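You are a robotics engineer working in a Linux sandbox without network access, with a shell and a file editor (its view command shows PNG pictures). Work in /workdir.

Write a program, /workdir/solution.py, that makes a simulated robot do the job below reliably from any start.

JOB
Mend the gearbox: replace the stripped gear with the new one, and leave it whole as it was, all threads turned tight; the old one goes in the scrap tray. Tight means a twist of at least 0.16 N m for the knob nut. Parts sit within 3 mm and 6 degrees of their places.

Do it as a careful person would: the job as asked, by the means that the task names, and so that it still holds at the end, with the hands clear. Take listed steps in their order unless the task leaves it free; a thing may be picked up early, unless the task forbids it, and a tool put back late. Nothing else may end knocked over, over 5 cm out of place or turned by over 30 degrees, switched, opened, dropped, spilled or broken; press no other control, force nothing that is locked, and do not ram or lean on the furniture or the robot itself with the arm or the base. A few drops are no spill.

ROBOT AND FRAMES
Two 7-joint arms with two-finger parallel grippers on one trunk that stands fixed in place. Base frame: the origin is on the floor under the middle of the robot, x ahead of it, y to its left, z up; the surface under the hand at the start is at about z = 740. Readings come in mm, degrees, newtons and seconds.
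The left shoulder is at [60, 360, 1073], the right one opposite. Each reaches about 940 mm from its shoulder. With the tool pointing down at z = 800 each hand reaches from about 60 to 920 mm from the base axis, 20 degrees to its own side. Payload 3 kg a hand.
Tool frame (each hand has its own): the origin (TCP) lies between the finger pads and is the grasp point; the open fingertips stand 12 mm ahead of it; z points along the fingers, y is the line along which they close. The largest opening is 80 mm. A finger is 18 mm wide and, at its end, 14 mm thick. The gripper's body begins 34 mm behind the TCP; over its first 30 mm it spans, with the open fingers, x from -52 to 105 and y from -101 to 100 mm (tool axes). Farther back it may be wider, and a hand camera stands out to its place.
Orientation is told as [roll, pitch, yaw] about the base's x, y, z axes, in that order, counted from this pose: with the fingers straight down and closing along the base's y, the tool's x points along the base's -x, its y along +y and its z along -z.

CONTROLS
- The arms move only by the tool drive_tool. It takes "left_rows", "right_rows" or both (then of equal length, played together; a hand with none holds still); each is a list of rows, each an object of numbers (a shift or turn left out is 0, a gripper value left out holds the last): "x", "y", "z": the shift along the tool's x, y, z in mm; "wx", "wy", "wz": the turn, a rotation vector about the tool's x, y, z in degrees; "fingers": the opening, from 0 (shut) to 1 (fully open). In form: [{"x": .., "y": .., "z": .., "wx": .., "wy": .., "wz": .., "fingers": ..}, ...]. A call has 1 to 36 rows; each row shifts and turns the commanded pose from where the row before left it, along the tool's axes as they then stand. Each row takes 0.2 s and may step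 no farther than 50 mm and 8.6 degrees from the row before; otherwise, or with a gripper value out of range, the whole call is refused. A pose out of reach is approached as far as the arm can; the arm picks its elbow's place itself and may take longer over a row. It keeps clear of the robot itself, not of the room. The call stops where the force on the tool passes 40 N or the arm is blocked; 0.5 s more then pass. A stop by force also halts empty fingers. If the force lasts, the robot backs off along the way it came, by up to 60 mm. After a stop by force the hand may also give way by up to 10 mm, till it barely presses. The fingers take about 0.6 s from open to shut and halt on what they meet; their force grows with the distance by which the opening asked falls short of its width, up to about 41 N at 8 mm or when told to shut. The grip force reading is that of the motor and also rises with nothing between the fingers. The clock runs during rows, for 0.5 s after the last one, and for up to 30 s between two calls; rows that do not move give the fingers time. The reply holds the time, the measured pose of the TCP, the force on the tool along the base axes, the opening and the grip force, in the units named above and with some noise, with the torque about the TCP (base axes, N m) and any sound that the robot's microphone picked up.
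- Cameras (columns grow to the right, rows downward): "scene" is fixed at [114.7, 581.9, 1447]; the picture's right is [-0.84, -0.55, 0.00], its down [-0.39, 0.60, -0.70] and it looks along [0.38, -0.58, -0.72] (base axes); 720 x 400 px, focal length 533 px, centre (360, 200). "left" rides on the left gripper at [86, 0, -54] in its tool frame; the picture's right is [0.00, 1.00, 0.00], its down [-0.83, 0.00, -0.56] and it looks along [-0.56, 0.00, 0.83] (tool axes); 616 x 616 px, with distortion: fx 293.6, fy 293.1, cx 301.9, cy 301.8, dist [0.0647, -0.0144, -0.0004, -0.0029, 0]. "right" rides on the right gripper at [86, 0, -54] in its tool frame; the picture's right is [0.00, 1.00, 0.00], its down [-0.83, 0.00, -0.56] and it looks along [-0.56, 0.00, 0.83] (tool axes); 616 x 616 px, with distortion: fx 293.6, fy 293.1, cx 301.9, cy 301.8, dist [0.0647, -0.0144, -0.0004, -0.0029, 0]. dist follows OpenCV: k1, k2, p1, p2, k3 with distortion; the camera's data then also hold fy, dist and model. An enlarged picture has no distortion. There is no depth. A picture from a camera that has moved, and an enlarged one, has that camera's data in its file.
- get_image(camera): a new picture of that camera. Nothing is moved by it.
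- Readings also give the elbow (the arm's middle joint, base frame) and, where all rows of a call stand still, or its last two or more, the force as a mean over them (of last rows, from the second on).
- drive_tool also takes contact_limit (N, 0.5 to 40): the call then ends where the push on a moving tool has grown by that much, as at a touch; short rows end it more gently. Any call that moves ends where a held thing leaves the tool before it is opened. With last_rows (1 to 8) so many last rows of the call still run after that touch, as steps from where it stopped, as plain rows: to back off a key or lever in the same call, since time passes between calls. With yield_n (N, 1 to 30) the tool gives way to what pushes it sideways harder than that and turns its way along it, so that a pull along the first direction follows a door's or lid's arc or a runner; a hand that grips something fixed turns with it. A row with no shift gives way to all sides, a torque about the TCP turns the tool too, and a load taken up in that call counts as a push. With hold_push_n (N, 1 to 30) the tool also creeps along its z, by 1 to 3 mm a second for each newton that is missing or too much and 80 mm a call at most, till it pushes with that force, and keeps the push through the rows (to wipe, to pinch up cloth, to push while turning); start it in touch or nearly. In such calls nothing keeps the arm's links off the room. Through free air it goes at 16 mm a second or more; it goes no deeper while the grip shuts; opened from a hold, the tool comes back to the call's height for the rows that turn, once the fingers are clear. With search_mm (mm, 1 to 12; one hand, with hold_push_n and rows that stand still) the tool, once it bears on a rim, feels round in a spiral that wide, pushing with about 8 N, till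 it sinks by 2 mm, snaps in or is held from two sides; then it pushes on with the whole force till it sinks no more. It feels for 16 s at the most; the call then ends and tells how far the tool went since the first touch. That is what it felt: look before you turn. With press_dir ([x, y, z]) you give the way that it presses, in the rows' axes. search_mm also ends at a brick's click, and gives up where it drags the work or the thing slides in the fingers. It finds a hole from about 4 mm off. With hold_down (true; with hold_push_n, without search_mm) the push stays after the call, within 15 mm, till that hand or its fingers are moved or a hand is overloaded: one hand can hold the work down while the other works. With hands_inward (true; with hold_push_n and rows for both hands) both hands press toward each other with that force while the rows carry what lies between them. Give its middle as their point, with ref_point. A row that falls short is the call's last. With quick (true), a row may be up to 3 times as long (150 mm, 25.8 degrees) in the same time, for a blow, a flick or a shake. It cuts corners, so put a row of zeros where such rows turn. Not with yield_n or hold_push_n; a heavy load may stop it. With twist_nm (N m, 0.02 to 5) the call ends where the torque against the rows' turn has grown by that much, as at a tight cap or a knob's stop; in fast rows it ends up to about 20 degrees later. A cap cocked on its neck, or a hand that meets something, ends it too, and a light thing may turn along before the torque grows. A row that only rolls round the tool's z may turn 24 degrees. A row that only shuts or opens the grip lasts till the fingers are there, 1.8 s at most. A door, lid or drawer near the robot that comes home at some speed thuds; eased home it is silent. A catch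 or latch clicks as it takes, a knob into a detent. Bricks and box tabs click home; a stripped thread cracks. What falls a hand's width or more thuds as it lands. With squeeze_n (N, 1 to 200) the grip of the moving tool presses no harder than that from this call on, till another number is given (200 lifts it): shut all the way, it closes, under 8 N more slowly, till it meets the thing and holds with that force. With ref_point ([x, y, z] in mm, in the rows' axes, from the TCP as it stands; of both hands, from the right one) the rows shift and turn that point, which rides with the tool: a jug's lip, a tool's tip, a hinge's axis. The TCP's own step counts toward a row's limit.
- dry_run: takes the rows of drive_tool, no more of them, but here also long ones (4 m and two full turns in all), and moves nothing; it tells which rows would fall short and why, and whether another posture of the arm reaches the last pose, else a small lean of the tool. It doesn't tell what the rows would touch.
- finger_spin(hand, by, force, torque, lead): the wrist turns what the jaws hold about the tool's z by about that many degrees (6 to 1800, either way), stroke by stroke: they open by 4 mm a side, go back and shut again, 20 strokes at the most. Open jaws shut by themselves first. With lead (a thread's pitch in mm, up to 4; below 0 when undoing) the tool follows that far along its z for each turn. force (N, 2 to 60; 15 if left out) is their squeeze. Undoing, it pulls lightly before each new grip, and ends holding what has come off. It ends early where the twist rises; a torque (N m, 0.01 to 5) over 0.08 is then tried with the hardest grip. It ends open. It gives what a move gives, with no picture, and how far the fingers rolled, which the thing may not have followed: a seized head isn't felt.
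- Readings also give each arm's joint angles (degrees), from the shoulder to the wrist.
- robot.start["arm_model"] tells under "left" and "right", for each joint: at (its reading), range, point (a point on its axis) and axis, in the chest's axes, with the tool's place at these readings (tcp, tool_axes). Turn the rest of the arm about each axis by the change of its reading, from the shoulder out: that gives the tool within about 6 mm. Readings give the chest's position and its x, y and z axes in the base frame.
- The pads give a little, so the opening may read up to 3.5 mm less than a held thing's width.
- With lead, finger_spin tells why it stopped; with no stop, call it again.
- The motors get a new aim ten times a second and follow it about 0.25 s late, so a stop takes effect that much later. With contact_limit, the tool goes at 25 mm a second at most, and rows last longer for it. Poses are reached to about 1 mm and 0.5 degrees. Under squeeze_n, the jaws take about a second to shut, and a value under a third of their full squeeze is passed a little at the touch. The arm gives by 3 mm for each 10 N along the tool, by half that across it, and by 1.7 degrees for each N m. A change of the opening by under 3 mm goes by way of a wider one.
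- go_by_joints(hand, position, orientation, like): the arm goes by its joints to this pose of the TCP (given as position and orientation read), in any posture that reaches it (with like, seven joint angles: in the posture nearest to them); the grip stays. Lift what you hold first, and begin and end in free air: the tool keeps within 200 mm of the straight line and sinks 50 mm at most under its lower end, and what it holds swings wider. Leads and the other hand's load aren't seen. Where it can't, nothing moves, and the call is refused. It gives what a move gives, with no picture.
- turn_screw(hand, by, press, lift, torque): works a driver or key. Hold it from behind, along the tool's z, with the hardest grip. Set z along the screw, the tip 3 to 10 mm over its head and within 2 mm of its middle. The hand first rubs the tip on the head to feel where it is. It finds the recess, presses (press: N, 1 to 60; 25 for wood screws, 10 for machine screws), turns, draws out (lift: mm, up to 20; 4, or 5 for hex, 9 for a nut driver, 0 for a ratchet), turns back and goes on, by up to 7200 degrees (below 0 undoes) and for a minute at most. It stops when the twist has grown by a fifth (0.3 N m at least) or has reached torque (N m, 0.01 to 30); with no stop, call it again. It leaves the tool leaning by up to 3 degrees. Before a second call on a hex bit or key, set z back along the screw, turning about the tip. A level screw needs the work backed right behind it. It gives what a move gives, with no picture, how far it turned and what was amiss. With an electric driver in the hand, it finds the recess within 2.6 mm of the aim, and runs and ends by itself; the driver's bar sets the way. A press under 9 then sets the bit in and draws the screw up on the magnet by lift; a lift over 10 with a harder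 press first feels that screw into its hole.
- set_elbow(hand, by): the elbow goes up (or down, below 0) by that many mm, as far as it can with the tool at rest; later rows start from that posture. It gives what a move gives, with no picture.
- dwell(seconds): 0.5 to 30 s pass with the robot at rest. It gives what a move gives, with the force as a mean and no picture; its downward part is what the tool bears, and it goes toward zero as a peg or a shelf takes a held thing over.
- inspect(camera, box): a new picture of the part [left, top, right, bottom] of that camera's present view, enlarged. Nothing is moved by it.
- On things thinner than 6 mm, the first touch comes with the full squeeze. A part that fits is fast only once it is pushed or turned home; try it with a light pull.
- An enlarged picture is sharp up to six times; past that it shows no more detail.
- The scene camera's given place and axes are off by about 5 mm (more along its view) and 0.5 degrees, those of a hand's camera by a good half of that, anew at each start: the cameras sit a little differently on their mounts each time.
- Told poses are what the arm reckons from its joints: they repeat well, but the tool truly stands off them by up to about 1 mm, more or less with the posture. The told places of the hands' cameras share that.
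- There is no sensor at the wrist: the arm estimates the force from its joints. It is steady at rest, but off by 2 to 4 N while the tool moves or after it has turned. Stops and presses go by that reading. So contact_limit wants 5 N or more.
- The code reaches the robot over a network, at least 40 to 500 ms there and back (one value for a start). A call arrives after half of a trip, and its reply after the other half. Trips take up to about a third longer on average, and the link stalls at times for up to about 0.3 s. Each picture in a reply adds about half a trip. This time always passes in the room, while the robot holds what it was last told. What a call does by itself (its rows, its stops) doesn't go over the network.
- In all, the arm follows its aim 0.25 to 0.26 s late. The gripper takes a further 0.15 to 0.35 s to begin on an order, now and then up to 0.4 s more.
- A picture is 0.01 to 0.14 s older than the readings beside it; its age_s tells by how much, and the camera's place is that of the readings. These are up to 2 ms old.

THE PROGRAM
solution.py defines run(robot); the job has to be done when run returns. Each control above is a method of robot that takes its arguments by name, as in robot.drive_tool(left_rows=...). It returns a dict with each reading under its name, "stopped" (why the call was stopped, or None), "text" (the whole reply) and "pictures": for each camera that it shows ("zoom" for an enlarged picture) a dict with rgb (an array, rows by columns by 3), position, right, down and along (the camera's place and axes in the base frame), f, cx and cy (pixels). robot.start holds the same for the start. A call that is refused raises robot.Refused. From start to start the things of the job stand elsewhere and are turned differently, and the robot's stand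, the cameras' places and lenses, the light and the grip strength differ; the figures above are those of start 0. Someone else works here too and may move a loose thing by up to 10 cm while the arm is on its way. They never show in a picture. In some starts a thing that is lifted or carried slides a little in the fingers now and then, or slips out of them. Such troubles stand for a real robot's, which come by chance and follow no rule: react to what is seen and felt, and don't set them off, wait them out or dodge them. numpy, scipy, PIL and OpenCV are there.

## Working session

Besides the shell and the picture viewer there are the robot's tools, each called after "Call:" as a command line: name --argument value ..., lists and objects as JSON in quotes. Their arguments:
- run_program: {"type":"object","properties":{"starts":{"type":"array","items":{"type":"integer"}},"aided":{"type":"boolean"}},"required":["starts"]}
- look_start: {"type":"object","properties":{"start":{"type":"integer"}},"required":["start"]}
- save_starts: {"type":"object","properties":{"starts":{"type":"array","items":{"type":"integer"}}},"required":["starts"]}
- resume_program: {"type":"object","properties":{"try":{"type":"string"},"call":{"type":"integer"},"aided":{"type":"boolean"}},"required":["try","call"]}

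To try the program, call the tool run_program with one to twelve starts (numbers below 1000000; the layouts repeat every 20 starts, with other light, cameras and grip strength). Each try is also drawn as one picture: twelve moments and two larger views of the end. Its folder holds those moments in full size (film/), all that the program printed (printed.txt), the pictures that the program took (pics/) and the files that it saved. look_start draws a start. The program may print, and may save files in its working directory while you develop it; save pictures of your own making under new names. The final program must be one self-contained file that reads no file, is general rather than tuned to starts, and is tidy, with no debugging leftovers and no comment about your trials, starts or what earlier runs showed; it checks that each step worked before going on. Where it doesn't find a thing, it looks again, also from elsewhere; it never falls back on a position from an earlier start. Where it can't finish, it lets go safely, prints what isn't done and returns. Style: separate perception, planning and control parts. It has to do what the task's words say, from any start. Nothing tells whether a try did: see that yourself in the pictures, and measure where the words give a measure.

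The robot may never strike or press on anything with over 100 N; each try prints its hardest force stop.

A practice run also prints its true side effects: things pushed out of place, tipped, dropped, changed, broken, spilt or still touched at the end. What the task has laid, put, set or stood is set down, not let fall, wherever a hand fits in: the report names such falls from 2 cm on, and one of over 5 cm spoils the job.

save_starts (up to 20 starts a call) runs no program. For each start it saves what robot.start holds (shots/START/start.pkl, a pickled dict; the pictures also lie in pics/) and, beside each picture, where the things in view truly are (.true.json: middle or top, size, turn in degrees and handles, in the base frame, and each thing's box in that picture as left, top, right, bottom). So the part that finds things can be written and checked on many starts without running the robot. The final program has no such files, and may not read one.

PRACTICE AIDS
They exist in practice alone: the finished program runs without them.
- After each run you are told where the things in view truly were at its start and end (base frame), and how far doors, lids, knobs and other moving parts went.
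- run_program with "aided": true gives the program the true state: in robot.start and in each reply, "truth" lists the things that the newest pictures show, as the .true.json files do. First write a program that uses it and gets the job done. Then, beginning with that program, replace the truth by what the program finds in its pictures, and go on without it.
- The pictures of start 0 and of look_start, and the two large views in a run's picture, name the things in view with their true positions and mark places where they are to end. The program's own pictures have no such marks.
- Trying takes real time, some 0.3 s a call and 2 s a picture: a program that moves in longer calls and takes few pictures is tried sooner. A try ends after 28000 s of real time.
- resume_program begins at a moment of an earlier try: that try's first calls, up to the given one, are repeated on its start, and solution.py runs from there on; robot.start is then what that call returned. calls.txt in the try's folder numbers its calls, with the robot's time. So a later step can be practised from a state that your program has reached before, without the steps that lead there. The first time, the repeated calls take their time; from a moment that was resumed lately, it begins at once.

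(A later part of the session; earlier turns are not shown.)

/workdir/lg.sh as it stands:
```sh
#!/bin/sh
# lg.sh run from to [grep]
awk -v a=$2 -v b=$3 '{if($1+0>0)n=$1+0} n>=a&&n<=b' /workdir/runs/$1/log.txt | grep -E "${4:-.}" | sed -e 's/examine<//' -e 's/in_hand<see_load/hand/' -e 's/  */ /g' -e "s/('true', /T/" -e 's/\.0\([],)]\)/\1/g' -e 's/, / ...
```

```bash
cd /workdir; cat src/30_fit.py src/40_eye.py
```

```text
# ======================================================================================
# Perception: pictures, and fitting the parts' edges to them
# ======================================================================================

FLAT = (0, 1, 5)              # what a fit may change: x, y, z and the turns about them
LEVEL = (0, 1, 2, 5)
FREE = (0, 1, 2, 3, 4, 5)


class View:
    """An undistorted picture of the hand camera, with the poses of camera and tool."""

    def __init__(self, picture, mount, mount_error, opening):
        self.told = self.told_pose(picture)
        self.tool = self.told @ inv(mount)
        self.camera = self.told @ mount_error
        self.focal = picture["f"]
        self.centre = np.array([picture["cx"], picture["cy"]])
        self.opening = opening
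        self._show(np.ascontiguousarray(picture["rgb"], np.uint8))

    def _show(self, rgb):
        self.rgb = rgb
        self.tones = cv2.GaussianBlur(np.sqrt(rgb.astype(np.float32) + 12), (0, 0), 1.0)
        self._directions = {}

    def coarse(self, point):
        """The same view with one pixel for each mm at the point, in which no teeth show."""
        scale = 1 / self.pixels_per_mm(point)
        view = copy(self)
        view.focal, view.centre = self.focal * scale, (self.centre + 0.5) * scale - 0.5
        view._show(cv2.resize(self.rgb, None, fx=scale, fy=scale, interpolation=cv2.INTER_AREA))
        return view

    @staticmethod
    def told_pose(picture):
        axes = np.column_stack([picture["right"], picture["down"], picture["along"]])
        return pose(picture["position"], Rotation.from_matrix(axes).as_matrix())

    @property
    def eye(self):
        return self.camera[:3, 3]

    def project(self, points):
        local = (points - self.eye) @ self.camera[:3, :3]
        return self.centre + self.focal * local[..., :2] / np.maximum(local[..., 2:], 1.0)

    def pixels_per_mm(self, point):
        return self.focal / max((point - self.eye) @ self.camera[:3, 2], 20.0)

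    def shows(self, points, margin=4):
        """Which points lie in the picture and are not hidden by the hand."""
        pixels = self.project(points)
        seen = ((pixels > margin) & (pixels < np.array(self.rgb.shape[1::-1]) - 1 - margin)).all(-1)
        to_tool = inv(self.tool)
        eye = apply(to_tool, self.eye)
        rays = apply(to_tool, points) - eye + 1e-9
        for low, high in finger_boxes(self.opening) + [PALM_BOX]:
            first, second = (low - eye) / rays, (high - eye) / rays
            enter, leave = np.minimum(first, second).max(-1), np.maximum(first, second).min(-1)
            seen &= ~((enter < leave) & (enter < 1) & (leave > 0))
        return seen

    def directions(self, blur):
        """Per pixel the doubled angle of the edge there, as a vector of length 0 to 1."""
        blur = round(blur * 2) / 2
        if 0 not in self._directions:
            gx = cv2.Sobel(self.tones, cv2.CV_32F, 1, 0, scale=1 / 8)
            gy = cv2.Sobel(self.tones, cv2.CV_32F, 0, 1, scale=1 / 8)
            xx, yy, xy = (gx * gx).sum(-1), (gy * gy).sum(-1), (gx * gy).sum(-1)
            floor = max(5 * np.median(xx + yy), 0.004)
            self._directions[0] = np.dstack([xx - yy, 2 * xy]) / (xx + yy + floor)[..., None]
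        if blur not in self._directions:
            self._directions[blur] = cv2.GaussianBlur(self._directions[0], (0, 0), blur)
        return self._directions[blur]

    def edges_of(self, shape, frame, covers=()):
        """The shape's edge points that should show (own frame), and their normals in the picture.

        covers lists (shape, pose) of other things that may hide some.
        """
        points, tangents, probes = shape.edges(apply(inv(frame), self.eye))
        seen = self.shows(apply(frame, points))
        for other, other_frame in [(shape, frame), *covers]:
            back = inv(other_frame)
            seen[seen] = ~other.hides(apply(back @ frame, probes[seen]), apply(back, self.eye))
        points = points[seen]
        along = self.project(apply(frame, points + 0.1 * tangents[seen])) - self.project(apply(frame, points))
        along /= norm(along, axis=1, keepdims=True) + 1e-9
        return points, np.column_stack([-along[:, 1], along[:, 0]])

    def agreement(self, placed, normals, blur=0.0):
        """How well sets of edge points (..., n, 3) fall on edges of their direction: up to 1."""
        field = self.directions(blur)
        pixels = np.clip(np.round(self.project(placed)).astype(int), 0, np.array(field.shape[1::-1]) - 1)
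        found = field[pixels[..., 1], pixels[..., 0]]
        wanted = np.column_stack([normals[:, 0] ** 2 - normals[:, 1] ** 2, 2 * normals.prod(1)])
        return (found * wanted).sum((-1, -2)) / max(len(normals), 40)

    def nearest_edges(self, pixels, normals, reach):
        """For each pixel the strongest near edge along its normal, and a weight for it."""
        offsets = span(reach + 1.5, 0.5)
        spots = (pixels[:, None] + normals[:, None] * offsets[:, None]).astype(np.float32)
        tones = cv2.remap(self.tones, spots[..., 0], spots[..., 1], cv2.INTER_CUBIC,
                          borderMode=cv2.BORDER_REPLICATE)
        slope = norm(tones[:, 4:] - tones[:, :-4], axis=-1) / 2
        before, here, after = slope[:, :-2], slope[:, 1:-1], slope[:, 2:]
        offsets = offsets[3:-3]
        merit = here * (here >= before) * (here > after) * np.exp(-(offsets / reach) ** 2)
        pick = np.arange(len(pixels)), merit.argmax(1)
        bend = np.minimum(before[pick] - 2 * here[pick] + after[pick], -1e-6)
        offset = offsets[pick[1]] + np.clip(0.25 * (before[pick] - after[pick]) / bend, -0.5, 0.5)
        strength = here[pick] * (merit[pick] > 0)
        return pixels + normals * offset[:, None], strength ** 2 / (strength ** 2 + 0.15 ** 2)


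@dataclass
class Fit:
    pose: np.ndarray
    score: float


def best_first(fits):
    return sorted(fits, key=lambda fit: -fit.score)


def score_of(shape, frame, views, covers=()):
    scores = []
    for view in views:
        points, normals = view.edges_of(shape, frame, covers)
        scores.append(view.agreement(apply(frame, points), normals))
    return float(np.mean(scores))


def refine(shape, frame, views, freedom, reach=0.7, covers=()):
    """Moves a pose that is right to within reach (mm) until the edges match."""
    freedom = list(freedom)
    for share in (1.0, 0.7, 0.5, 0.3, 0.2, 0.2):
        matches = []
        for view in views:
            points, normals = view.edges_of(shape, frame, covers)
            if len(points):
                pixels = max(share * reach * view.pixels_per_mm(frame[:3, 3]), 2.0)
                targets, weights = view.nearest_edges(view.project(apply(frame, points)), normals, pixels)
                matches.append((view, points, normals, targets, weights, pixels))
        if not matches:
            return Fit(frame, 0.0)
        for _ in range(3):
            system, pull = 1e-3 * np.eye(len(freedom)), np.zeros(len(freedom))
            for view, points, normals, targets, weights, pixels in matches:
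                placed = apply(frame, points)
                at = view.project(placed)
                miss = ((targets - at) * normals).sum(1)
                by_shift = np.column_stack([((view.project(placed + 0.01 * axis) - at) * normals).sum(1) * 100
                                            for axis in np.eye(3)])
                by_turn = np.radians(np.cross(placed - frame[:3, 3], by_shift))
                slopes = np.hstack([by_shift, by_turn])[:, freedom]
                weighted = slopes.T * weights / (1 + (miss / (0.3 * pixels)) ** 2)
                system += weighted @ slopes
                pull += weighted @ miss
            step = np.zeros(6)
            step[freedom] = np.clip(np.linalg.solve(system, pull), -5, 5)
            frame = shifted(turned(frame, turn(*step[3:])), step[:3])
    return Fit(frame, score_of(shape, frame, views, covers))


def search(shape, guesses, shifts, step, views, freedom, covers=(), keep=3):
    """Tries every guess at every shift in the first view, and refines the best few."""
    view = views[0]
    rough = []
    for guess in guesses:
        points, normals = view.edges_of(shape, guess, covers)
        thin = slice(None, None, max(len(points) // 200, 1))
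        blur = 0.4 * step * view.pixels_per_mm(guess[:3, 3])
        scores = view.agreement(apply(guess, points[thin]) + shifts[:, None], normals[thin], blur)
        rough.append(Fit(shifted(guess, shifts[scores.argmax()]), scores.max()))
    return best_first(refine(shape, fit.pose, views, freedom, 1.4 * step, covers) for fit in best_first(rough)[:keep])[0]


def triangulate(shape, guess, shifts, views):
    """Shifts a pose to where each view likes it best, and takes the place where those sights cross."""
    system, pull, edges = np.zeros((3, 3)), np.zeros(3), []
    for view in views:
        points, normals = view.edges_of(shape, guess)
        placed = apply(guess, points)
        sight = unit(guess[:3, 3] - view.eye)
        across = np.eye(3) - np.outer(sight, sight)
        system += across
        pull += across @ shifts[view.agreement(placed + shifts[:, None], normals, 1.0).argmax()]
        edges.append((view, placed, normals))
    shift = np.linalg.solve(system, pull)
    return Fit(shifted(guess, shift), np.mean([view.agreement(placed + shift, normals, 1.0)
                                               for view, placed, normals in edges]))


def spun(frame, pitch, count):
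    """The pose in several turns about its own axis, spread over one pitch of its teeth."""
    return [frame @ level_pose((0, 0, 0), pitch * (index / count - 0.5)) for index in range(count)]


def flat_shifts(reach, step):
    return grid(span(reach, step), span(reach, step), [0.0])


# ======================================================================================
# Perception: finding and measuring things
# ======================================================================================

MAP_CELL = 2.0                # maps show the arm's work area from above
MAP_X = np.arange(200.0, 900.0, MAP_CELL)
MAP_Y = np.arange(-460.0, 680.0, MAP_CELL)
GOLDEN_ANGLE = 137.5          # steps by it spread directions evenly


def map_cells(points):
    cells = np.round((points[:, :2] - [MAP_X[0], MAP_Y[0]]) / MAP_CELL).astype(int)
    return tuple(np.clip(cells, 0, [len(MAP_X) - 1, len(MAP_Y) - 1]).T)


def likeness(shape, yaw, mask, board):
    """For each cell, how well a patch of the mask fills the shape's outline; board round it helps."""
    offsets = span(norm(shape.half) + 12, MAP_CELL)
    inside = shape.shades(grid(offsets, offsets, [0.0]) @ turn(z=yaw))
    inside = inside.reshape(len(offsets), -1).astype(np.float32)
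    border = cv2.dilate(inside, cv2.getStructuringElement(cv2.MORPH_ELLIPSE, (11, 11))) - inside
    return sum(cv2.filter2D(cells.astype(np.float32), -1, zone / zone.sum(), borderType=cv2.BORDER_CONSTANT)
               for cells, zone in ((mask, inside), (0.3 * board - 0.7 * mask, border)))


def likely_places(kind, mask, board, level, count):
    """Poses at which a map of the kind's colour shows its outline, the likeliest first."""
    yaws = [0.0] if kind.teeth else np.arange(0.0, 180.0, 5.0)
    scores = np.array([likeness(kind.shape, yaw, mask, board) for yaw in yaws])
    best = scores.max(0)
    for _ in range(count):
        row, column = np.unravel_index(best.argmax(), best.shape)
        if best[row, column] < 0.45:
            return
        yield level_pose((MAP_X[row], MAP_Y[column], level), yaws[scores[:, row, column].argmax()])
        cv2.circle(best, (int(column), int(row)), int(1.5 * kind.shape.radius / MAP_CELL), 0, -1)


def spins(kind, guess):
    """The turns of a guess that a search has to try."""
    return spun(guess, 360 / kind.teeth, 6) if kind.teeth else spun(guess, 12, 8)


def match(kind, guesses, shifts, views, freedom, covers=()):
    """The best fit of a kind of thing near the guesses."""
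    guesses = [spin for guess in guesses for spin in spins(kind, guess)]
    fit = search(kind.shape, guesses, shifts, kind.detail, views, freedom, covers)
    if kind.has_pinion:
        whole_teeth = spun(fit.pose, 180, kind.teeth // 2)
        best = max(whole_teeth, key=lambda frame: score_of(kind.shape, frame, views[:1]))
        fit = refine(kind.shape, best, views, freedom, covers=covers)
    return fit


def attitudes(kind, long_axis):
    """The ways in which a fallen part may be turned; of a long one, its long axis is roughly known."""
    if kind.teeth:
        tilts = np.degrees(np.arccos(np.linspace(1, -1, 500)))
        return [turn(z=GOLDEN_ANGLE * index) @ turn(y=tilt) for index, tilt in enumerate(tilts)]
    along = turn(z=np.degrees(np.arctan2(long_axis[1], long_axis[0]))) @ turn(y=-np.degrees(np.arcsin(long_axis[2])))
    return [along @ turn(z=yaw) @ turn(y=pitch) @ turn(x=roll) @ turn(z=end)
            for yaw, pitch, roll, end in grid(span(4, 2), span(15, 5), span(75, 25), [0, 180])]


def match_anyhow(kind, middle, long_axis, views):
    """The best fit of a part that lies in any attitude near a point, and the view that gave it."""
    coarse = [view.coarse(middle) for view in views]
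    rough = [triangulate(kind.blank, pose(middle - rotation @ kind.shape.middle, rotation), flat_shifts(10.5, 1.5), coarse)
             for rotation in attitudes(kind, long_axis)]
    rough = [refine(kind.blank, fit.pose, coarse, FREE, 4.0) for fit in best_first(rough)[:24]]
    guesses = [best_first(rough)[0].pose]
    for fit in best_first(rough):
        if len(guesses) < 3 and all(fit.pose[:3, 2] @ guess[:3, 2] < 0.99 for guess in guesses):
            guesses.append(fit.pose)
    reverse = turned(np.eye(4), turn(x=180) if kind.teeth else turn(z=180), kind.shape.middle)
    fits = [(match(kind, [guess], flat_shifts(2 * kind.detail, kind.detail), [view], FREE), view)
            for guess in (*guesses, guesses[0] @ reverse) for view in views]
    return max(fits, key=lambda entry: entry[0].score)


class Eye:
    """The hand's camera. It looks from wherever the arm stands."""

    def __init__(self, robot, arm):
        self.robot, self.arm = robot, arm
        lens = robot.start["pictures"][arm.side]
        self.size = lens["rgb"].shape[0]
        self.matrix = np.array([[lens["f"], 0, lens["cx"]], [0, lens.get("fy", lens["f"]), lens["cy"]], [0, 0, 1]])
        self.distortion = np.array(lens.get("dist", np.zeros(5)), float)
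        self.mount = inv(arm.pose) @ View.told_pose(lens)
        self.mount_error = np.eye(4)
        self.gains = np.ones(3)

    def _take(self, box):
        reply = self.robot.inspect(camera=self.arm.side, box=[int(edge) for edge in box])
        return View(reply["pictures"]["zoom"], self.mount, self.mount_error, self.arm.opening)

    def wide_view(self):
        return self._take([0, 0, self.size, self.size])

    def close_view(self, points, margin):
        """An enlarged picture that shows the points, and a margin (mm) round them."""
        local = apply(inv(self.arm.pose @ self.mount @ self.mount_error), points)
        depths = np.maximum(local[:, 2:], 20.0)
        rays = np.column_stack([np.clip(local[:, :2] / depths, -1.1, 1.1), np.ones(len(local))])
        pixels = cv2.projectPoints(rays, np.zeros(3), np.zeros(3), self.matrix, self.distortion)[0][:, 0]
        half = np.ptp(pixels, axis=0).max() / 2 + margin * self.matrix[0, 0] / depths.mean()
        half = int(np.clip(half, self.size / 14, self.size / 2))
        middle = np.clip(np.round((pixels.min(0) + pixels.max(0)) / 2), half, self.size - half)
        return self._take([*(middle - half), *(middle + half)])

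    def colour_map(self, view, colour, level):
        """Which cells of the map, laid at this height, show the colour."""
        points = grid(MAP_X, MAP_Y, [level])
        pixels = view.project(points).reshape(len(MAP_X), len(MAP_Y), 2).astype(np.float32)
        rgb = cv2.remap(view.rgb, pixels[..., 0], pixels[..., 1], cv2.INTER_LINEAR)
        mask = colour.covers(self._hsv(rgb))
        mask[mask] = view.shows(points[mask.ravel()])
        return mask

    def _hsv(self, rgb):
        return cv2.cvtColor((rgb * self.gains / 255).astype(np.float32), cv2.COLOR_RGB2HSV)

    @staticmethod
    def _samples(view, points):
        pixels = np.round(view.project(points[view.shows(points)])).astype(int)
        return view.rgb[pixels[:, 1], pixels[:, 0]]

    def _believes(self, kind, fit, view):
        """Whether the edges match well; they must match better where the colour does not show."""
        samples = self._samples(view, apply(fit.pose, kind.shape.faces))
        coloured = len(samples) > 5 and kind.colour.covers(self._hsv(samples[None])).mean() > 0.2
        return fit.score >= kind.good_score + (0.0 if coloured else 0.08)

    def balance_colours(self, view, gearbox):
        """Takes the board beside the gearbox as the measure of the light's colour."""
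        samples = self._samples(view, apply(gearbox, grid(span(150, 10), [-85, -75, -65, -55, 85, 95], [0.0])))
        self.gains = BOARD_RGB / np.maximum(np.median(samples, axis=0), 1)

    def calibrate(self, sightings, spacing):
        """Works out how the camera truly sits on the hand, and returns where two marks are.

        The marks lie at one height, a known spacing apart. A sighting is (view, which mark,
        where the view put it).
        """
        def misses(unknowns):
            error, marks = pose(unknowns[:3], turn(*unknowns[3:6])), unknowns[6:].reshape(2, 3)
            between = marks[1] - marks[0]
            terms = [unknowns[:3] / 4, unknowns[3:6] / 0.4, [(norm(between) - spacing) / 0.3, between[2] / 0.3]]
            for view, mark, point in sightings:
                seen = apply(inv(view.camera), point)
                miss = apply(inv(view.told @ error), marks[mark]) - seen
                depth_miss = seen * (miss @ seen) / (seen @ seen)
                terms.append((miss - 0.8 * depth_miss) / 0.25)
            return np.concatenate(terms)

        marks = [np.mean([point for _, mark, point in sightings if mark == index], 0) for index in (0, 1)]
        solved = least_squares(misses, np.concatenate([np.zeros(6), *marks]), loss="soft_l1", f_scale=2)
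        if np.median(np.abs(solved.fun)) > 3:
            raise Trouble("the pictures of the gearbox do not agree with each other")
        self.mount_error = pose(solved.x[:3], turn(*solved.x[3:6]))
        return solved.x[6:].reshape(2, 3)

    def examine(self, kind, guesses, reach, freedom=FREE, covers=()):
        """The thing's pose, if it lies within reach of a guess, and the view that was taken."""
        view = self.close_view(apply(guesses[0], kind.shape.skin), reach + 3)
        fit = match(kind, guesses, flat_shifts(reach, kind.detail), [view], freedom, covers)
        return (fit.pose if self._believes(kind, fit, view) else None), view

    def spot(self, kind, view, level, count=3, taken=()):
        """Looks through a wide view for a thing that stands at about this height.

        Things at the poses in taken are passed over.
        """
        mask, board = (self.colour_map(view, colour, level + kind.shape.height / 2)
                       for colour in (kind.colour, BOARD_BLUE))
        for guess in likely_places(kind, mask, board, level, count + len(taken)):
            if any(flat_distance(guess, other) < kind.shape.radius for other in taken):
                continue
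            guesses = [guess] if kind.teeth else spun(guess, 360, 2)
            found, _ = self.examine(kind, guesses, 8 * kind.detail, LEVEL)
            if found is not None:
                return found
        return None

    def patches(self, kind, views, level, taken):
        """Where all views show something of a kind's colour and size: (middle, long axis) each."""
        heights = level + np.arange(-45.0, 130.0, 5.0)
        volume = np.stack([np.all([self.colour_map(view, kind.colour, height) for view in views], 0)
                           for height in heights], -1)
        labels, _ = ndimage.label(ndimage.uniform_filter(volume.astype(np.float32), (5, 5, 3)) > 0.12)
        found = []
        for label, box in enumerate(ndimage.find_objects(labels), 1):
            points = grid(MAP_X[box[0]], MAP_Y[box[1]], heights[box[2]])[(labels[box] == label).ravel()]
            for other in taken:
                points = points[norm(points[:, :2] - other[:2, 3], axis=1) > kind.shape.radius + 3]
            if len(points) > 30 and 0.8 < np.ptp(points[:, :2], axis=0).max() / kind.shape.radius < 4.2:
                found.append(points)
        return [(points.mean(0), np.linalg.eigh(np.cov(points.T))[1][:, -1])
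                for points in sorted(found, key=len, reverse=True)]

    def make_out(self, kind, middle, long_axis, views):
        """The pose of a part that views from several sides show, however it lies, or None."""
        fit, view = match_anyhow(kind, middle, long_axis, views)
        return fit.pose if self._believes(kind, fit, view) else None

    def in_hand(self, kind, guess):
        """The pose of the thing between the fingers, which may have slid or swung there."""
        view = self.close_view(apply(guess, kind.shape.skin), 8)
        axes, tcp = view.tool[:3, :3], view.tool[:3, 3]
        fits = []
        for reach, angles in ((1.8, [0.0]), (8.0, span(28, 7))):
            guesses = [turned(guess, turn(*angle * axes[:, 1]), tcp) for angle in angles]
            slides = span(reach, kind.detail)
            shifts = grid(slides, span(kind.detail, kind.detail), slides) @ axes.T
            fits.append(match(kind, guesses, shifts, [view], FREE))
            if fits[-1].score > 1.2 * kind.good_score:
                break
        fit = best_first(fits)[0]
        return fit.pose if fit.score >= 0.8 * kind.good_score else None

    def pin_view(self, shape, guess):
        return self.close_view(apply(guess, [[0, 0, 0], [0, 0, shape.height]]), shape.radius + 8)

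    @staticmethod
    def locate_pin(shape, guess, views, covers):
        """The place of a shaft or stud that views from two sides show, or None."""
        for reach in (2.5, 7.0):
            fit = search(shape, [shifted(guess, UP * rise) for rise in (0, -0.8, 0.8)],
                         flat_shifts(reach, 0.4), 0.5, views, (0, 1, 2), covers)
            if min(refine(shape, fit.pose, [view], (0, 1), covers=covers).score for view in views) > 0.35:
                return fit.pose[:3, 3]
        return None

    def bare_board(self, views, level):
        """A map of how far each cell lies inside the bare part of the board."""
        bare = np.any([self.colour_map(view, BOARD_BLUE, level) for view in views], 0)
        return MAP_CELL * cv2.distanceTransform(cv2.medianBlur(bare.astype(np.uint8), 3), cv2.DIST_L2, 5)

    def leaflet_foot(self, views, gearbox):
        """A pose on the line where the leaflet stands, its x axis away from the gearbox, or None."""
        level = gearbox[2, 3] - BOARD_THICKNESS
        paper = np.any([self.colour_map(view, WHITE, level) for view in views], 0)
        paper = cv2.medianBlur(paper.astype(np.uint8), 5)
        gaps, along = np.arange(60.0, 300.0, MAP_CELL), span(300, 4)
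        best, best_step = None, 0.2
        for yaw in wrap(yaw_of(gearbox) + 90, 180) + span(20, 0.5):
            across = level_pose((*gearbox[:2, 3], level), yaw)
            whiteness = paper[map_cells(apply(across, grid(gaps, along, [0.0])))].reshape(len(gaps), -1).mean(1)
            steps = whiteness[2:] - 2 * whiteness[:-2]
            if steps.max() > best_step:
                best, best_step = across @ pose((gaps[steps.argmax() + 1], 0, 0)), steps.max()
        return best
```

```bash
cd /workdir; cat dev/patch.py dev/drop.py; cat dev/sh.py; cat dev/ld.py
```

```text
# ---------------------------------------------------------------- development logging
import builtins, pickle, sys, time, traceback
np.set_printoptions(suppress=True, precision=2, linewidth=200)
_LOG = open('log.txt', 'w'); _T0 = time.time(); _S = dict(n=0, t=0, fits=[], truth=None)
def _log(*a): builtins.print(*a, file=_LOG, flush=True)
def print(*a): builtins.print(f"[{_S['n']}]", *a); _log('PRINT', *a)
def _who():
    f = sys._getframe(2); names = []
    while f:
        if isinstance(f.f_locals.get('self'), (Mechanic, Eye, Arm)) and f.f_code.co_name not in ('_drive', '_take', 'follow', '<listcomp>'): names.append(f.f_code.co_name)
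        f = f.f_back
    return '<'.join(names[:3])
def _p(T): return 'None' if T is None else f"{T[:3,3].round(2).tolist()} y{yaw_of(T):.1f} t{tilt_of(T):.1f}"
class _Robot:
    def __init__(s, r): s.r = r; s.start = r.start; s.Refused = r.Refused
    def __getattr__(s, name):
        def call(**k):
            if _S.get('drop') and 'left_rows' in k and _S['m'].load is not None and _who().startswith('go'):
                rows = k['left_rows']
                if _S['drop'] <= len(rows):
                    i = _S['drop'] - 1; rows = [dict(r) for r in (rows + [{'z': 0.0}] * 4)[:i + 4]] + [{'fingers': 0.0}]
                    rows[i]['fingers'] = (_S['m'].arm.opening + 8) / 80; k['left_rows'] = rows; _S['drop'] = None; _log('DROP')
                else: _S['drop'] -= len(rows)
            rep = getattr(s.r, name)(**k); _S['n'] += 1
            side = 'right' if 'right_rows' in k else 'left'
            if rep.get('truth'): _S['truth'] = rep['truth']
            if side + '_position' in rep:
                g = lambda key: np.round(rep[side + '_' + key], 2).tolist()
                extra = {a: b for a, b in rep.items() if not a.startswith(('left', 'right', 'chest', 'stop')) and a not in ('text', 'pictures', 'truth', 'time_s')}
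                _log(_S['n'], f"t{rep['time_s']}/{time.time()-_T0:.0f}", _who(), g('position'), g('orientation'), 'F', g('contact_force'), 'Tz', g('ft_torque')[2], 'w', g('gripper_width'), 'g', g('finger_force'), 'j7', g('joint angles')[6], ('STOP ' + rep['stopped'][:130]) if rep['stopped'] else '', extra or '')
            return rep
        return call
_NAMES = {id(v): k for k, v in list(globals().items()) if isinstance(v, Kind)}
_TRUE = dict(NEW_GEAR='new gear', OLD_GEAR='stripped gear', ORANGE_GEAR='orange gear', NUT='knob nut', COVER='gearbox cover', TRAY='scrap tray')
def _keep(**k):
    with open('fits.pkl', 'ab') as f: pickle.dump(k, f)
_match = match
def match(kind, guesses, shifts, views, freedom, covers=()):
    t = time.process_time(); fit = _match(kind, guesses, shifts, views, freedom, covers); name = _NAMES.get(id(kind), '?')
    tr = [t for t in _S['truth'] or [] if t['name'] == _TRUE.get(name) and 'centre' in t]
    tr = sorted(tr, key=lambda t: norm(np.array(t['centre']) - fit.pose[:3, 3]))[:1]
    _log(_S['n'], '  FIT', _who(), name, _p(fit.pose), f's{fit.score:.2f} cpu{time.process_time()-t:.1f}', *[('true', t['centre'], t['yaw'], t['tilt']) for t in tr])
    _keep(n=[v.n for v in views], name=name, guess=guesses[0], pose=fit.pose, score=fit.score, opening=views[0].opening, error=inv(views[0].told) @ views[0].camera, who=_who())
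    return fit
_take = Eye._take
def _take2(self, box):
    v = _take(self, box); v.n = _S['n']; return v
Eye._take = _take2
_pin = Eye.locate_pin
def _pin2(shape, guess, views, covers):
    r = _pin(shape, guess, views, covers); T = guess if r is None else pose(r, guess[:3, :3])
    _log(_S['n'], '  PIN', r, 'off', T[:3, 3] - guess[:3, 3], [round(score_of(shape, T, [v], covers), 2) for v in views])
    _keep(n=[v.n for v in views], name='PIN%g' % shape.height, guess=guess, pose=T, score=0, opening=views[0].opening, error=inv(views[0].told) @ views[0].camera, who='pin')
    return r
Eye.locate_pin = staticmethod(_pin2)
_cal = Eye.calibrate
def _cal2(self, s, sp):
    r = _cal(self, s, sp); _log('  CAL', len(s), r.tolist(), self.mount_error[:3, 3], turn_between(np.eye(4), self.mount_error), 'gains', self.gains); return r
Eye.calibrate = _cal2
_foot = Eye.leaflet_foot
def _foot2(self, v, g):
    r = _foot(self, v, g); _log('  LEAFLET', _p(r), [x.n for x in v]); _keep(name='survey', n=[x.n for x in v], gearbox=g, gains=self.gains, error=self.mount_error, opening=80); return r
Eye.leaflet_foot = _foot2
_patches = Eye.patches
def _patches2(self, kind, views, level, taken):
    t = time.process_time(); r = _patches(self, kind, views, level, taken)
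    _log(_S['n'], '  PATCHES', [m.round().tolist() for m, _ in r[:4]], f'cpu{time.process_time()-t:.1f}')
    _keep(name='patches', kind=_NAMES[id(kind)], n=[v.n for v in views], level=level, taken=taken, gains=self.gains, error=self.mount_error, truth=_true(_NAMES[id(kind)])); return r
Eye.patches = _patches2
def _true(name): return [(t['centre'], t['yaw'], t['tilt']) for t in _S['truth'] or [] if t['name'] == _TRUE.get(name) and 'centre' in t]
_any = match_anyhow
def match_anyhow(kind, middle, axis, views):
    global match
    t = time.process_time(); logged, match = match, _match
    fit, view = _any(kind, middle, axis, views); match = logged; name = _NAMES[id(kind)]
    _log(_S['n'], '  ANY', name, _p(fit.pose), f's{fit.score:.2f} cpu{time.process_time()-t:.1f}', _true(name))
    _keep(n=[v.n for v in views], name=name, middle=middle, axis=axis, pose=fit.pose, score=fit.score, opening=80, error=inv(views[0].told) @ views[0].camera, who='any', truth=_true(name))
    return fit, view
_transfer = Mechanic.persist
def _transfer2(s, put, thing):
    _log('=====', _S['n'], thing.name, put.__name__); _S['m'] = s
    _S['drop'] = _RNG.integers(1, 24) if _RNG.random() < DROP else None
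    _keep(name='state', n=[_S['n']], poses=[t.pose for t in s.bench.things], leaflet=s.bench.leaflet)
    return _transfer(s, put, thing)
Mechanic.persist = _transfer2
DROP = 0.0; _RNG = np.random.default_rng()
_run = run
def run(robot):
    try: _run(_Robot(robot))
    except Exception: print(traceback.format_exc()[-900:])
DROP = 0.6
import sys
exec(open('/workdir/dev/ld.py').read())
ims=[];run=None
for a in sys.argv[3:]:
    if '_' in a: run=a
    else:
        im=drawn(run,int(a)) if a[0]!='r' else vw(run,int(a[1:])).rgb.copy(); cv2.putText(im,a,(5,25),0,.9,(255,255,0),2); ims.append(im)
show(ims,int(sys.argv[1]),int(sys.argv[2]))
import glob,pickle
exec(''.join(open(f).read() for f in sorted(glob.glob('/workdir/src/*.py'))))
np.set_printoptions(suppress=True,precision=2,linewidth=160)
def rd(p,o): return pose(p,Rotation.from_euler('xyz',o,degrees=True).as_matrix()@np.diag([-1.,1,-1]))
def load(pat,err=None):
    d=pickle.load(open(sorted(glob.glob('/workdir/runs/'+pat))[0],'rb'))
    v=View(d['pic'],inv(rd(d['p'],d['o']))@View.told_pose(d['pic']),np.eye(4) if err is None else err,d['w']); v.truth=d['truth']; return v
def draw(v,*items,covers=()):
    im=v.rgb.copy()
    for sh,fr in items:
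        p,n=v.edges_of(sh,fr,covers)
        for q in v.project(apply(fr,p)): cv2.circle(im,tuple(np.round(q*8).astype(int)),7,(255,0,255),-1,cv2.LINE_AA,3)
    return im
def show(ims,cols=4,size=460,out='/workdir/pics/a.png'):
    ims=[cv2.resize(i,(size,size),interpolation=cv2.INTER_AREA) for i in ims]
    while len(ims)%cols: ims.append(0*ims[0])
    cv2.imwrite(out,np.vstack([np.hstack(ims[i:i+cols]) for i in range(0,len(ims),cols)])[...,::-1])

import json,time
def fits(run):
    out=[]
    with open(f'/workdir/runs/{run}/fits.pkl','rb') as f:
        while True:
            try: out.append(pickle.load(f))
            except EOFError: return out
MOUNT=pose((86.1,0,-53.4),np.array([[0,1,0],[-.8269,0,-.5624],[-.5624,0,.8269]]).T)
def vw(run,n,error=np.eye(4),opening=80):
    calls=[int(l.split()[0]) for l in open(f'/workdir/runs/{run}/calls.txt') if 'inspect' in l]; files=sorted(glob.glob(f'/workdir/runs/{run}/pics/*_zoom.json'),key=lambda f:int(f.split('/')[-1].split('_')[0])); b=files[calls.index(n)-len(calls)][:-5]; j=json.load(open(b+'.json')); j['rgb']=cv2.imread(b+'.png')[...,::-1]
    return View(j,MOUNT,error,opening)
def fv(run,n):
    f=[f for f in fits(run) if n in f['n'] and 'pose' in f][-1]; return f,vw(run,n,f['error'],f['opening'])
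def eye_for(gains):
    e=Eye.__new__(Eye); e.gains=gains; return e
def shape_named(name): return globals()[name].shape if not name.startswith('PIN') else [s.pin for s in (MIDDLE_SEAT,ORANGE_SEAT,COVER_SEAT,NUT_SEATS[0]) if 'PIN%g'%s.pin.height==name][0]
def drawn(run,n):
    try: f,v=fv(run,n)
    except IndexError: return vw(run,n).rgb
    return draw(v,(shape_named(f['name']),f['pose']))
def bench_at(run,n):
    F=fits(run); st=[f for f in F if f['name']=='state' and f['n'][0]<=n][-1]; b=Bench()
    for t,p in zip(b.things,st['poses']): t.pose=p
    b.leaflet=st['leaflet']; sv=[f for f in F if f['name']=='survey'][0]
    e=eye_for(sv['gains']); b.bare=e.bare_board([vw(run,k,sv['error']) for k in sv['n']],b.level); return b,e
```

```bash
cd /workdir; cat runs/014_start15/printed.txt | head -20; W=190 ./lg.sh 014_start15 20 80
```

```text
[110] knob nut: it is no longer on its stud; trying again
[114] knob nut: it is no longer on its stud; trying again
[117] knob nut: it is no longer on its stud; trying again
[120] knob nut: it is no longer on its stud; trying again
[123] knob nut: it is no longer on its stud; trying again
[126] knob nut: it is no longer on its stud; trying again
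[129] knob nut: it is no longer on its stud; trying again
[129] Stopped: the knob nut could not be handled. Not done: take off the first knob nut; take off the second knob nut; take off the cover; take out the orange gear; lay the stripped gear in the scrap tray; fit the new gear; put the orange gear back; put the cover back; screw the first knob nut tight; screw the second knob nut tight; check the finished work.
20 FIT _sight_nuts<find_gearbox NUT [561.48,70.29,817.33] y-80.8 t0.0 s0.95 T[563,70,824],-90,0)
21 go<_sight_nuts<find_gearbox [564.9,153.4,929.7] [0.1,0.2,-89.8] F [-0.9,2.1,-0.2] Tz -0.12 w 79.9 g 0.1 
 CAL 10 [[562.4867634273463,229.2092372501611,830.9848950931399],[562.7054862465966,69.3953891584238,831.1326862740855]] [ 0.01 -1.68 1.3 ] [ 0.13 0.37 -0.12] gains [0.89 1. 1.13]
22 go<survey [561.4,-16.4,999.2] [0.1,0.2,-89.9] F [-0.7,3.2,0.7] Tz 0.06 w 79.9 g 0.1 
24 FIT spot<survey NEW_GEAR [266.19,-92.42,749.4] y-34.3 t0.0 s0.02 T[499,350,759],-153,0)
25 FIT spot<survey NEW_GEAR [271.83,-215.37,748.6] y-24.4 t0.0 s0.06 T[499,350,759],-153,0)
26 FIT spot<survey TRAY [577.63,-85.95,748.36] y90.1 t0.0 s0.88 T[578,-85,763],-90,0)
27 FIT spot<survey RAILS [446.92,18.7,747.37] y90.1 t0.0 s0.49
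28 FIT spot<survey RAILS [446.67,128.72,747.31] y90.1 t0.0 s0.96
29 go<survey [563.9,205.7,997.8] [0,-0.4,-90] F [-0.1,2.3,0.6] Tz -0.08 w 79.9 g 0.1 
30 go<survey [562.4,203.4,999] [0.2,0.2,-90.5] F [0.7,-0.5,0.1] Tz 0.11 w 79.9 g 0.1 
32 FIT spot<survey NEW_GEAR [272.09,58.11,747.41] y23.7 t0.0 s0.02 T[499,350,759],-153,0)
33 FIT spot<survey NEW_GEAR [402.08,-434.05,751.89] y1.1 t0.0 s0.08 T[499,350,759],-153,0)
34 go<survey [561.5,424.5,999.7] [-0.2,0.1,-89.9] F [-1,0.1,0] Tz 0.05 w 79.9 g 0.0 
36 FIT spot<survey NEW_GEAR [308.25,349.49,747.31] y-85.9 t0.0 s-0.00 T[499,350,759],-153,0)
37 FIT spot<survey NEW_GEAR [869.18,-425.97,755.39] y-22.5 t0.0 s0.21 T[499,350,759],-153,0)
 LEAFLET [718.6,149.52,739.06] y0.1 t0.0 [23,31,35]
38 go<travel<_search_round [563.8,43.4,999.8] [-0.2,0.1,-89.9] F [-0.1,-0.3,-0.2] Tz 0.05 w 79.9 g 0.0 
39 go<travel<_search_round [562.4,44.1,959.5] [0.2,-0.1,-89.9] F [-1.1,-0.7,-0.2] Tz -0.01 w 79.9 g 0.0 
41 FIT spot<_search_round NEW_GEAR [408.84,-442.65,749.64] y65.4 t0.0 s0.03 T[499,350,759],-153,0)
42 FIT spot<_search_round NEW_GEAR [300.78,-33.38,748.33] y-70.2 t0.0 s0.02 T[499,350,759],-153,0)
43 FIT spot<_search_round NEW_GEAR [336.39,-111.55,747.67] y-1.9 t0.0 s0.01 T[499,350,759],-153,0)
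44 FIT spot<_search_round NEW_GEAR [337,-64.5,750.26] y-2.9 t0.0 s0.01 T[499,350,759],-153,0)
45 go<travel<_search_round [627.5,-69.8,959] [0.2,-0.1,-89.9] F [-0.7,1.3,0.3] Tz -0.1 w 79.9 g 0.0 
47 FIT spot<_search_round NEW_GEAR [736.32,-56.09,748.6] y60.0 t0.0 s0.02 T[499,350,759],-153,0)
48 FIT spot<_search_round NEW_GEAR [730.41,45.9,746.27] y-35.4 t0.0 s0.02 T[499,350,759],-153,0)
49 FIT spot<_search_round NEW_GEAR [802.87,38.75,749.54] y-27.2 t0.0 s0.04 T[499,350,759],-153,0)
50 FIT spot<_search_round NEW_GEAR [540.28,-445.52,747.83] y-3.7 t0.0 s0.05 T[499,350,759],-153,0)
51 go<travel<_search_round [497.4,-68.8,960] [0,0,-90.1] F [-0.8,0.3,-0.6] Tz 0.03 w 79.9 g 0.0 
53 FIT spot<_search_round NEW_GEAR [310.63,-45.5,747.28] y-68.5 t0.0 s0.03 T[499,350,759],-153,0)
54 FIT spot<_search_round NEW_GEAR [723.9,-51.14,748.94] y34.0 t0.0 s0.02 T[499,350,759],-153,0)
55 FIT spot<_search_round NEW_GEAR [365.85,-423.05,747.55] y65.5 t0.0 s0.05 T[499,350,759],-153,0)
56 FIT spot<_search_round NEW_GEAR [329.28,-149.39,749.72] y40.9 t0.0 s0.02 T[499,350,759],-153,0)
56 PATCHES [[332,-141,729],[444,-209,752],[556,-211,749],[380,-324,826]] cpu2.6
57 go<travel<_search_round [332.7,-84.1,960.2] [0,0,-90.1] F [0.4,0.2,-0.9] Tz -0.05 w 79.9 g 0.1 
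58 go<travel<_search_round [331.6,-84,909.4] [-0.1,0,-90.2] F [-0.7,-0.2,-0.2] Tz -0.06 w 79.9 g 0.1 
60 go<travel<_search_round [382.7,-169.6,909.1] [-0.1,0.1,-89.9] F [0.1,1.5,-1.8] Tz 0.21 w 79.9 g 0.0 
62 go<travel<_search_round [281.9,-170.8,909.5] [0.1,0,-90] F [0.9,0.1,-1.1] Tz -0.04 w 79.9 g 0.1 
63 ANY NEW_GEAR [325.6,-133.7,759.37] y69.3 t77.6 s0.79 cpu11.0 [([499,350,759],-153,0)]
===== 63 knob nut park
64 go<travel<_hover_over [562.5,229.6,908.1] [0,0,-89.9] F [-0.1,-1.2,-0.8] Tz 0.01 w 42.1 g 0.1 
65 go<travel<_hover_over [562.4,228.7,863] [0.1,0,-90] F [0.1,0.2,0.4] Tz 0.0 w 42.1 g 0.0 
66 FIT see<_hover_over NUT [562.65,229.98,815.41] y-110.6 t0.1 s0.90 T[563,230,824],-90,0)
67 FIT see<_aim_at NUT [562.65,229.91,815.35] y-20.6 t0.0 s0.90 T[563,230,824],-90,0)
68 go<unscrew<take [562,230.4,863.1] [0.1,-0.1,175] F [-0.6,0.4,0.9] Tz -0.02 w 36.0 g 0.1 
69 feel_to<unscrew<take [563.2,229.7,830.9] [0.1,-0.1,175.1] F [-0.1,-0.1,-0.6] Tz 0.1 w 36.0 g 0.0 
70 FIT see<_aim_at NUT [562.61,229.46,814.93] y-20.6 t0.0 s0.83 T[563,230,824],-90,0)
71 roll<unscrew<take [563.5,229.9,831.6] [-0.1,-0.2,5.5] F [4.1,0.3,-1.5] Tz 0.08 w 25.2 g 35.9 
72 roll<unscrew<take [562.6,229.5,831.5] [-0.2,0.1,174.7] F [0.6,1.6,-1] Tz 0.01 w 36.0 g 0.1 
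73 FIT see<_aim_at NUT [562.21,229.67,815.5] y-39.7 t0.0 s0.88 T[563,230,824],101,0)
74 roll<unscrew<take [562.8,229.8,831.2] [-0.2,0.4,5.2] F [3.3,0.2,-1.8] Tz 0.27 w 23.8 g 15.2 
75 roll<unscrew<take [562.1,229.1,832] [0,0.2,174.8] F [-1.9,0.4,-1] Tz -0.11 w 36.7 g 0.0 
76 FIT see<_aim_at NUT [562.32,229.64,816.06] y-53.5 t0.0 s0.86 T[563,230,825],-63,0)
77 roll<unscrew<take [562.8,229.9,832.5] [-0.3,0.2,5.4] F [-0.4,-1.3,-1.2] Tz 0.34 w 23.8 g 15.0 
78 roll<unscrew<take [563,230.2,832.6] [-0.1,-0.4,175] F [-0.4,-0.6,0.4] Tz 0.09 w 36.7 g 0.0 
79 FIT see<_aim_at NUT [562.29,229.81,816.36] y-52.9 t0.0 s0.87 T[563,230,825],118,0)
80 roll<unscrew<take [562.9,230.1,833.5] [-0.2,-0.1,5.5] F [3.7,-2.3,0] Tz 0.22 w 23.8 g 17.2 
```

```bash
cd /workdir; W=170 ./lg.sh 014_start15 100 118; python dev/sh.py 3 600 014_start15 r31 r35 63 106 110 113
```

```text
100 FIT see<_aim_at NUT [562.51,229.82,820.06] y-74.2 t0.0 s0.88 T[563,230,829],-54,0)
101 roll<unscrew<take [563.1,230.2,836.6] [-0.1,-0.1,5.7] F [2.8,-2.3,-0.7] Tz 0.22 w 25.6 g 20.5 
102 roll<unscrew<take [562.6,230,836.9] [-0.3,0.2,174.9] F [-0.1,0.6,-0.3] Tz -0.11 w 36.4 g 0.1 
103 FIT see<_aim_at NUT [562.19,229.79,820.54] y-94.8 t0.0 s0.86 T[563,230,830],136,0)
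104 roll<unscrew<take [562.9,230.3,838] [-0.2,0,5.5] F [4.4,-1.7,-1.6] Tz 0.14 w 25.2 g 20.9 
105 FIT see<_comes_free COVER [561.31,149.64,810.21] y-90.1 t0.9 s0.76 T[562,150,814],-90,1)
106 _comes_free<unscrew<take [562.1,230.2,840.9] [-0.2,0,5.4] F [1.6,-1.4,-1.5] Tz 0.11 w 25.2 g 21.6 
107 FIT see<_comes_free COVER [562.71,149.45,809.55] y-90.2 t0.3 s0.76 T[563,150,813],-90,0)
108 _comes_free<unscrew<take [561.9,230.2,837.2] [-0.2,0,5.4] F [1.3,-1.8,0] Tz 0.17 w 25.2 g 20.7 
109 roll<unscrew<take [561.7,230.3,836.7] [0.1,-0.3,175] F [-0.2,0.3,-1.9] Tz -0.09 w 36.4 g 0.1 
110 FIT see<_aim_at NUT [559.12,230.15,821.12] y-109.1 t0.0 s0.17 T[560,230,830],-34,4)
PRINT knob nut: it is no longer on its stud; trying again
111 go<travel<_hover_over [562.3,230.1,868.7] [0.1,-0.3,175.3] F [0.2,0.1,-0.1] Tz -0.23 w 36.4 g 0.0 
112 go<travel<_hover_over [562.1,230.2,869.1] [0.2,0,-89.9] F [1.9,-0.6,0.6] Tz 0.02 w 42.5 g 0.0 
113 FIT see<_hover_over NUT [559.53,230.07,822] y-84.0 t4.4 s0.90 T[560,230,830],-34,4)
114 FIT see<_aim_at NUT [558.44,229.66,821.8] y2.3 t0.0 s0.44 T[560,230,830],-34,4)
PRINT knob nut: it is no longer on its stud; trying again
115 go<travel<_hover_over [559.6,229.9,870.2] [0.2,-0.1,-90] F [1.5,-1,0] Tz 0.14 w 42.5 g 0.0 
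116 FIT see<_hover_over NUT [559.5,229.87,821.94] y5.9 t4.4 s0.92 T[560,230,830],-34,4)
117 FIT see<_aim_at NUT [558.56,229.64,821.75] y2.6 t0.0 s0.43 T[560,230,830],-34,4)
PRINT knob nut: it is no longer on its stud; trying again
118 go<travel<_hover_over [558.8,230.2,870.1] [-0.3,0.1,-90] F [1.8,-1.4,0.5] Tz 0.15 w 42.5 g 0.1 Traceback (most recent call last):
  File "<string>", line 36, in drawn
  File "<string>", line 31, in fv
IndexError: list index out of range

During handling of the above exception, another exception occurred:

Traceback (most recent call last):
  File "/workdir/dev/sh.py", line 7, in <module>
    im=drawn(run,int(a)) if a[0]!='r' else vw(run,int(a[1:])).rgb.copy(); cv2.putText(im,a,(5,25),0,.9,(255,255,0),2); ims.append(im)
       ~~~~~^^^^^^^^^^^^
  File "<string>", line 37, in drawn
  File "<string>", line 28, in vw
ValueError: 106 is not in list
```

View /workdir/pics/a.png

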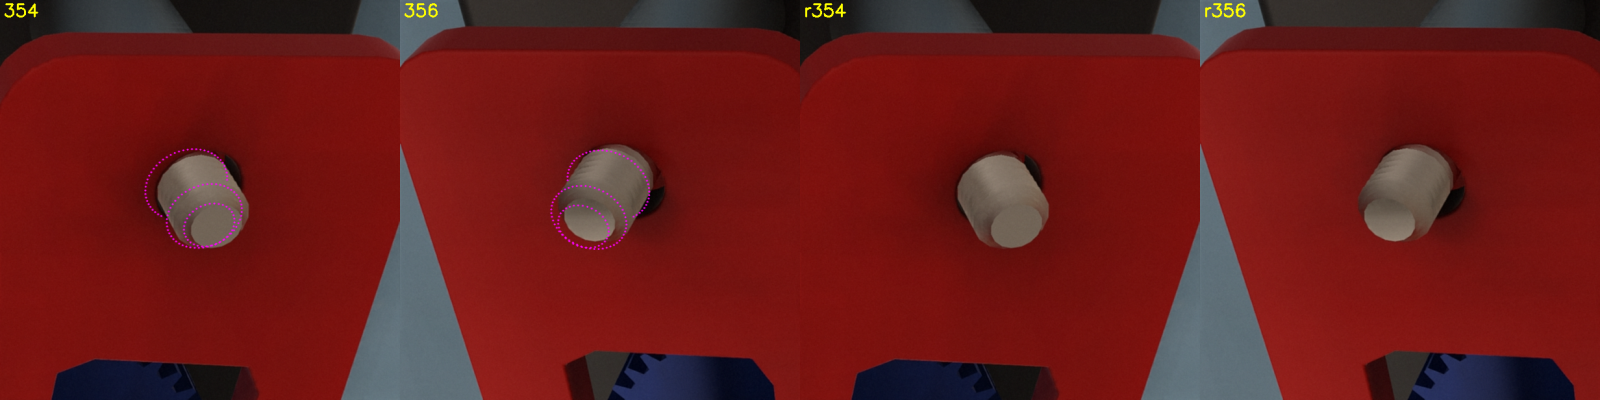

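```bash
cd /workdir; python dev/sh.py 3 600 014_start15 r31 r35 63 105 110 113; W=170 ./lg.sh 014_start4 140 156
```

```text
140 roll<unscrew<take [463.7,69.1,835.8] [0,0.3,5.6] F [-0.6,6,-4.8] Tz -0.67 w 23.7 g 19.5 
141 roll<unscrew<take [464.5,68.8,835.6] [0.1,0.1,174.9] F [2.2,-0.6,0.1] Tz 0.2 w 36.6 g 0.0 
142 FIT see<_aim_at NUT [464.72,69.28,820.19] y-22.2 t0.0 s0.90 T[463,70,829],-62,0)
143 roll<unscrew<take [464.1,69.4,837.5] [0,0.3,5.6] F [-1.1,0.9,-5] Tz -0.81 w 23.7 g 19.9 
144 roll<unscrew<take [464.9,68.9,836.8] [0,-0.1,175] F [1.9,-1.3,0.1] Tz -0.03 w 36.9 g 0.0 
145 FIT see<_aim_at NUT [464.88,69.18,820.67] y-22.8 t0.0 s0.87 T[464,70,829],118,0)
146 roll<unscrew<take [464.1,69.8,838.3] [0,0,5.7] F [-1.1,2.9,-4.5] Tz -0.83 w 23.7 g 20.6 
147 FIT see<_comes_free COVER [466.06,149.41,810.32] y-90.1 t1.3 s0.80 T[465,150,814],-90,1)
148 _comes_free<unscrew<take [465.3,70.7,841.3] [-0.1,-0.1,5.2] F [1.6,2.8,-7.1] Tz -0.71 w 23.7 g 19.2 
149 FIT see<_comes_free COVER [464.15,149.26,809.5] y-89.8 t0.1 s0.80 T[463,150,813],-90,0)
150 _comes_free<unscrew<take [465,70.6,837.7] [0,-0.1,5.2] F [1.3,3.5,-4.8] Tz -0.72 w 23.7 g 20.5 
151 roll<unscrew<take [464.9,70.6,837.5] [0.1,-0.1,175] F [2.5,-0.6,1.6] Tz 0.02 w 36.9 g 0.1 {'heard': 'thud'}
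152 FIT see<_aim_at NUT [466.87,70.45,820.99] y-16.6 t0.0 s0.08 T[590,44,750],-57,24)
PRINT knob nut: it is no longer on its stud; trying again
153 go<travel<_hover_over [464.9,69.8,869.2] [0.1,-0.1,175.4] F [2.3,1.4,0.8] Tz 0.01 w 36.9 g 0.2 
154 go<travel<_hover_over [464.7,69.6,869.6] [0.1,0,-90.2] F [2.9,2.1,-1] Tz -0.08 w 42.9 g 0.1 
155 FIT see<_hover_over NUT [460.37,64.77,821.14] y-27.5 t1.6 s0.11 T[590,44,750],-57,24)
156 go<travel<_search_round [464.9,69.4,958.5] [0.1,-0.1,-90.3] F [2.1,1.1,-0.9] Tz -0.23 w 42.9 g 0.0 
```

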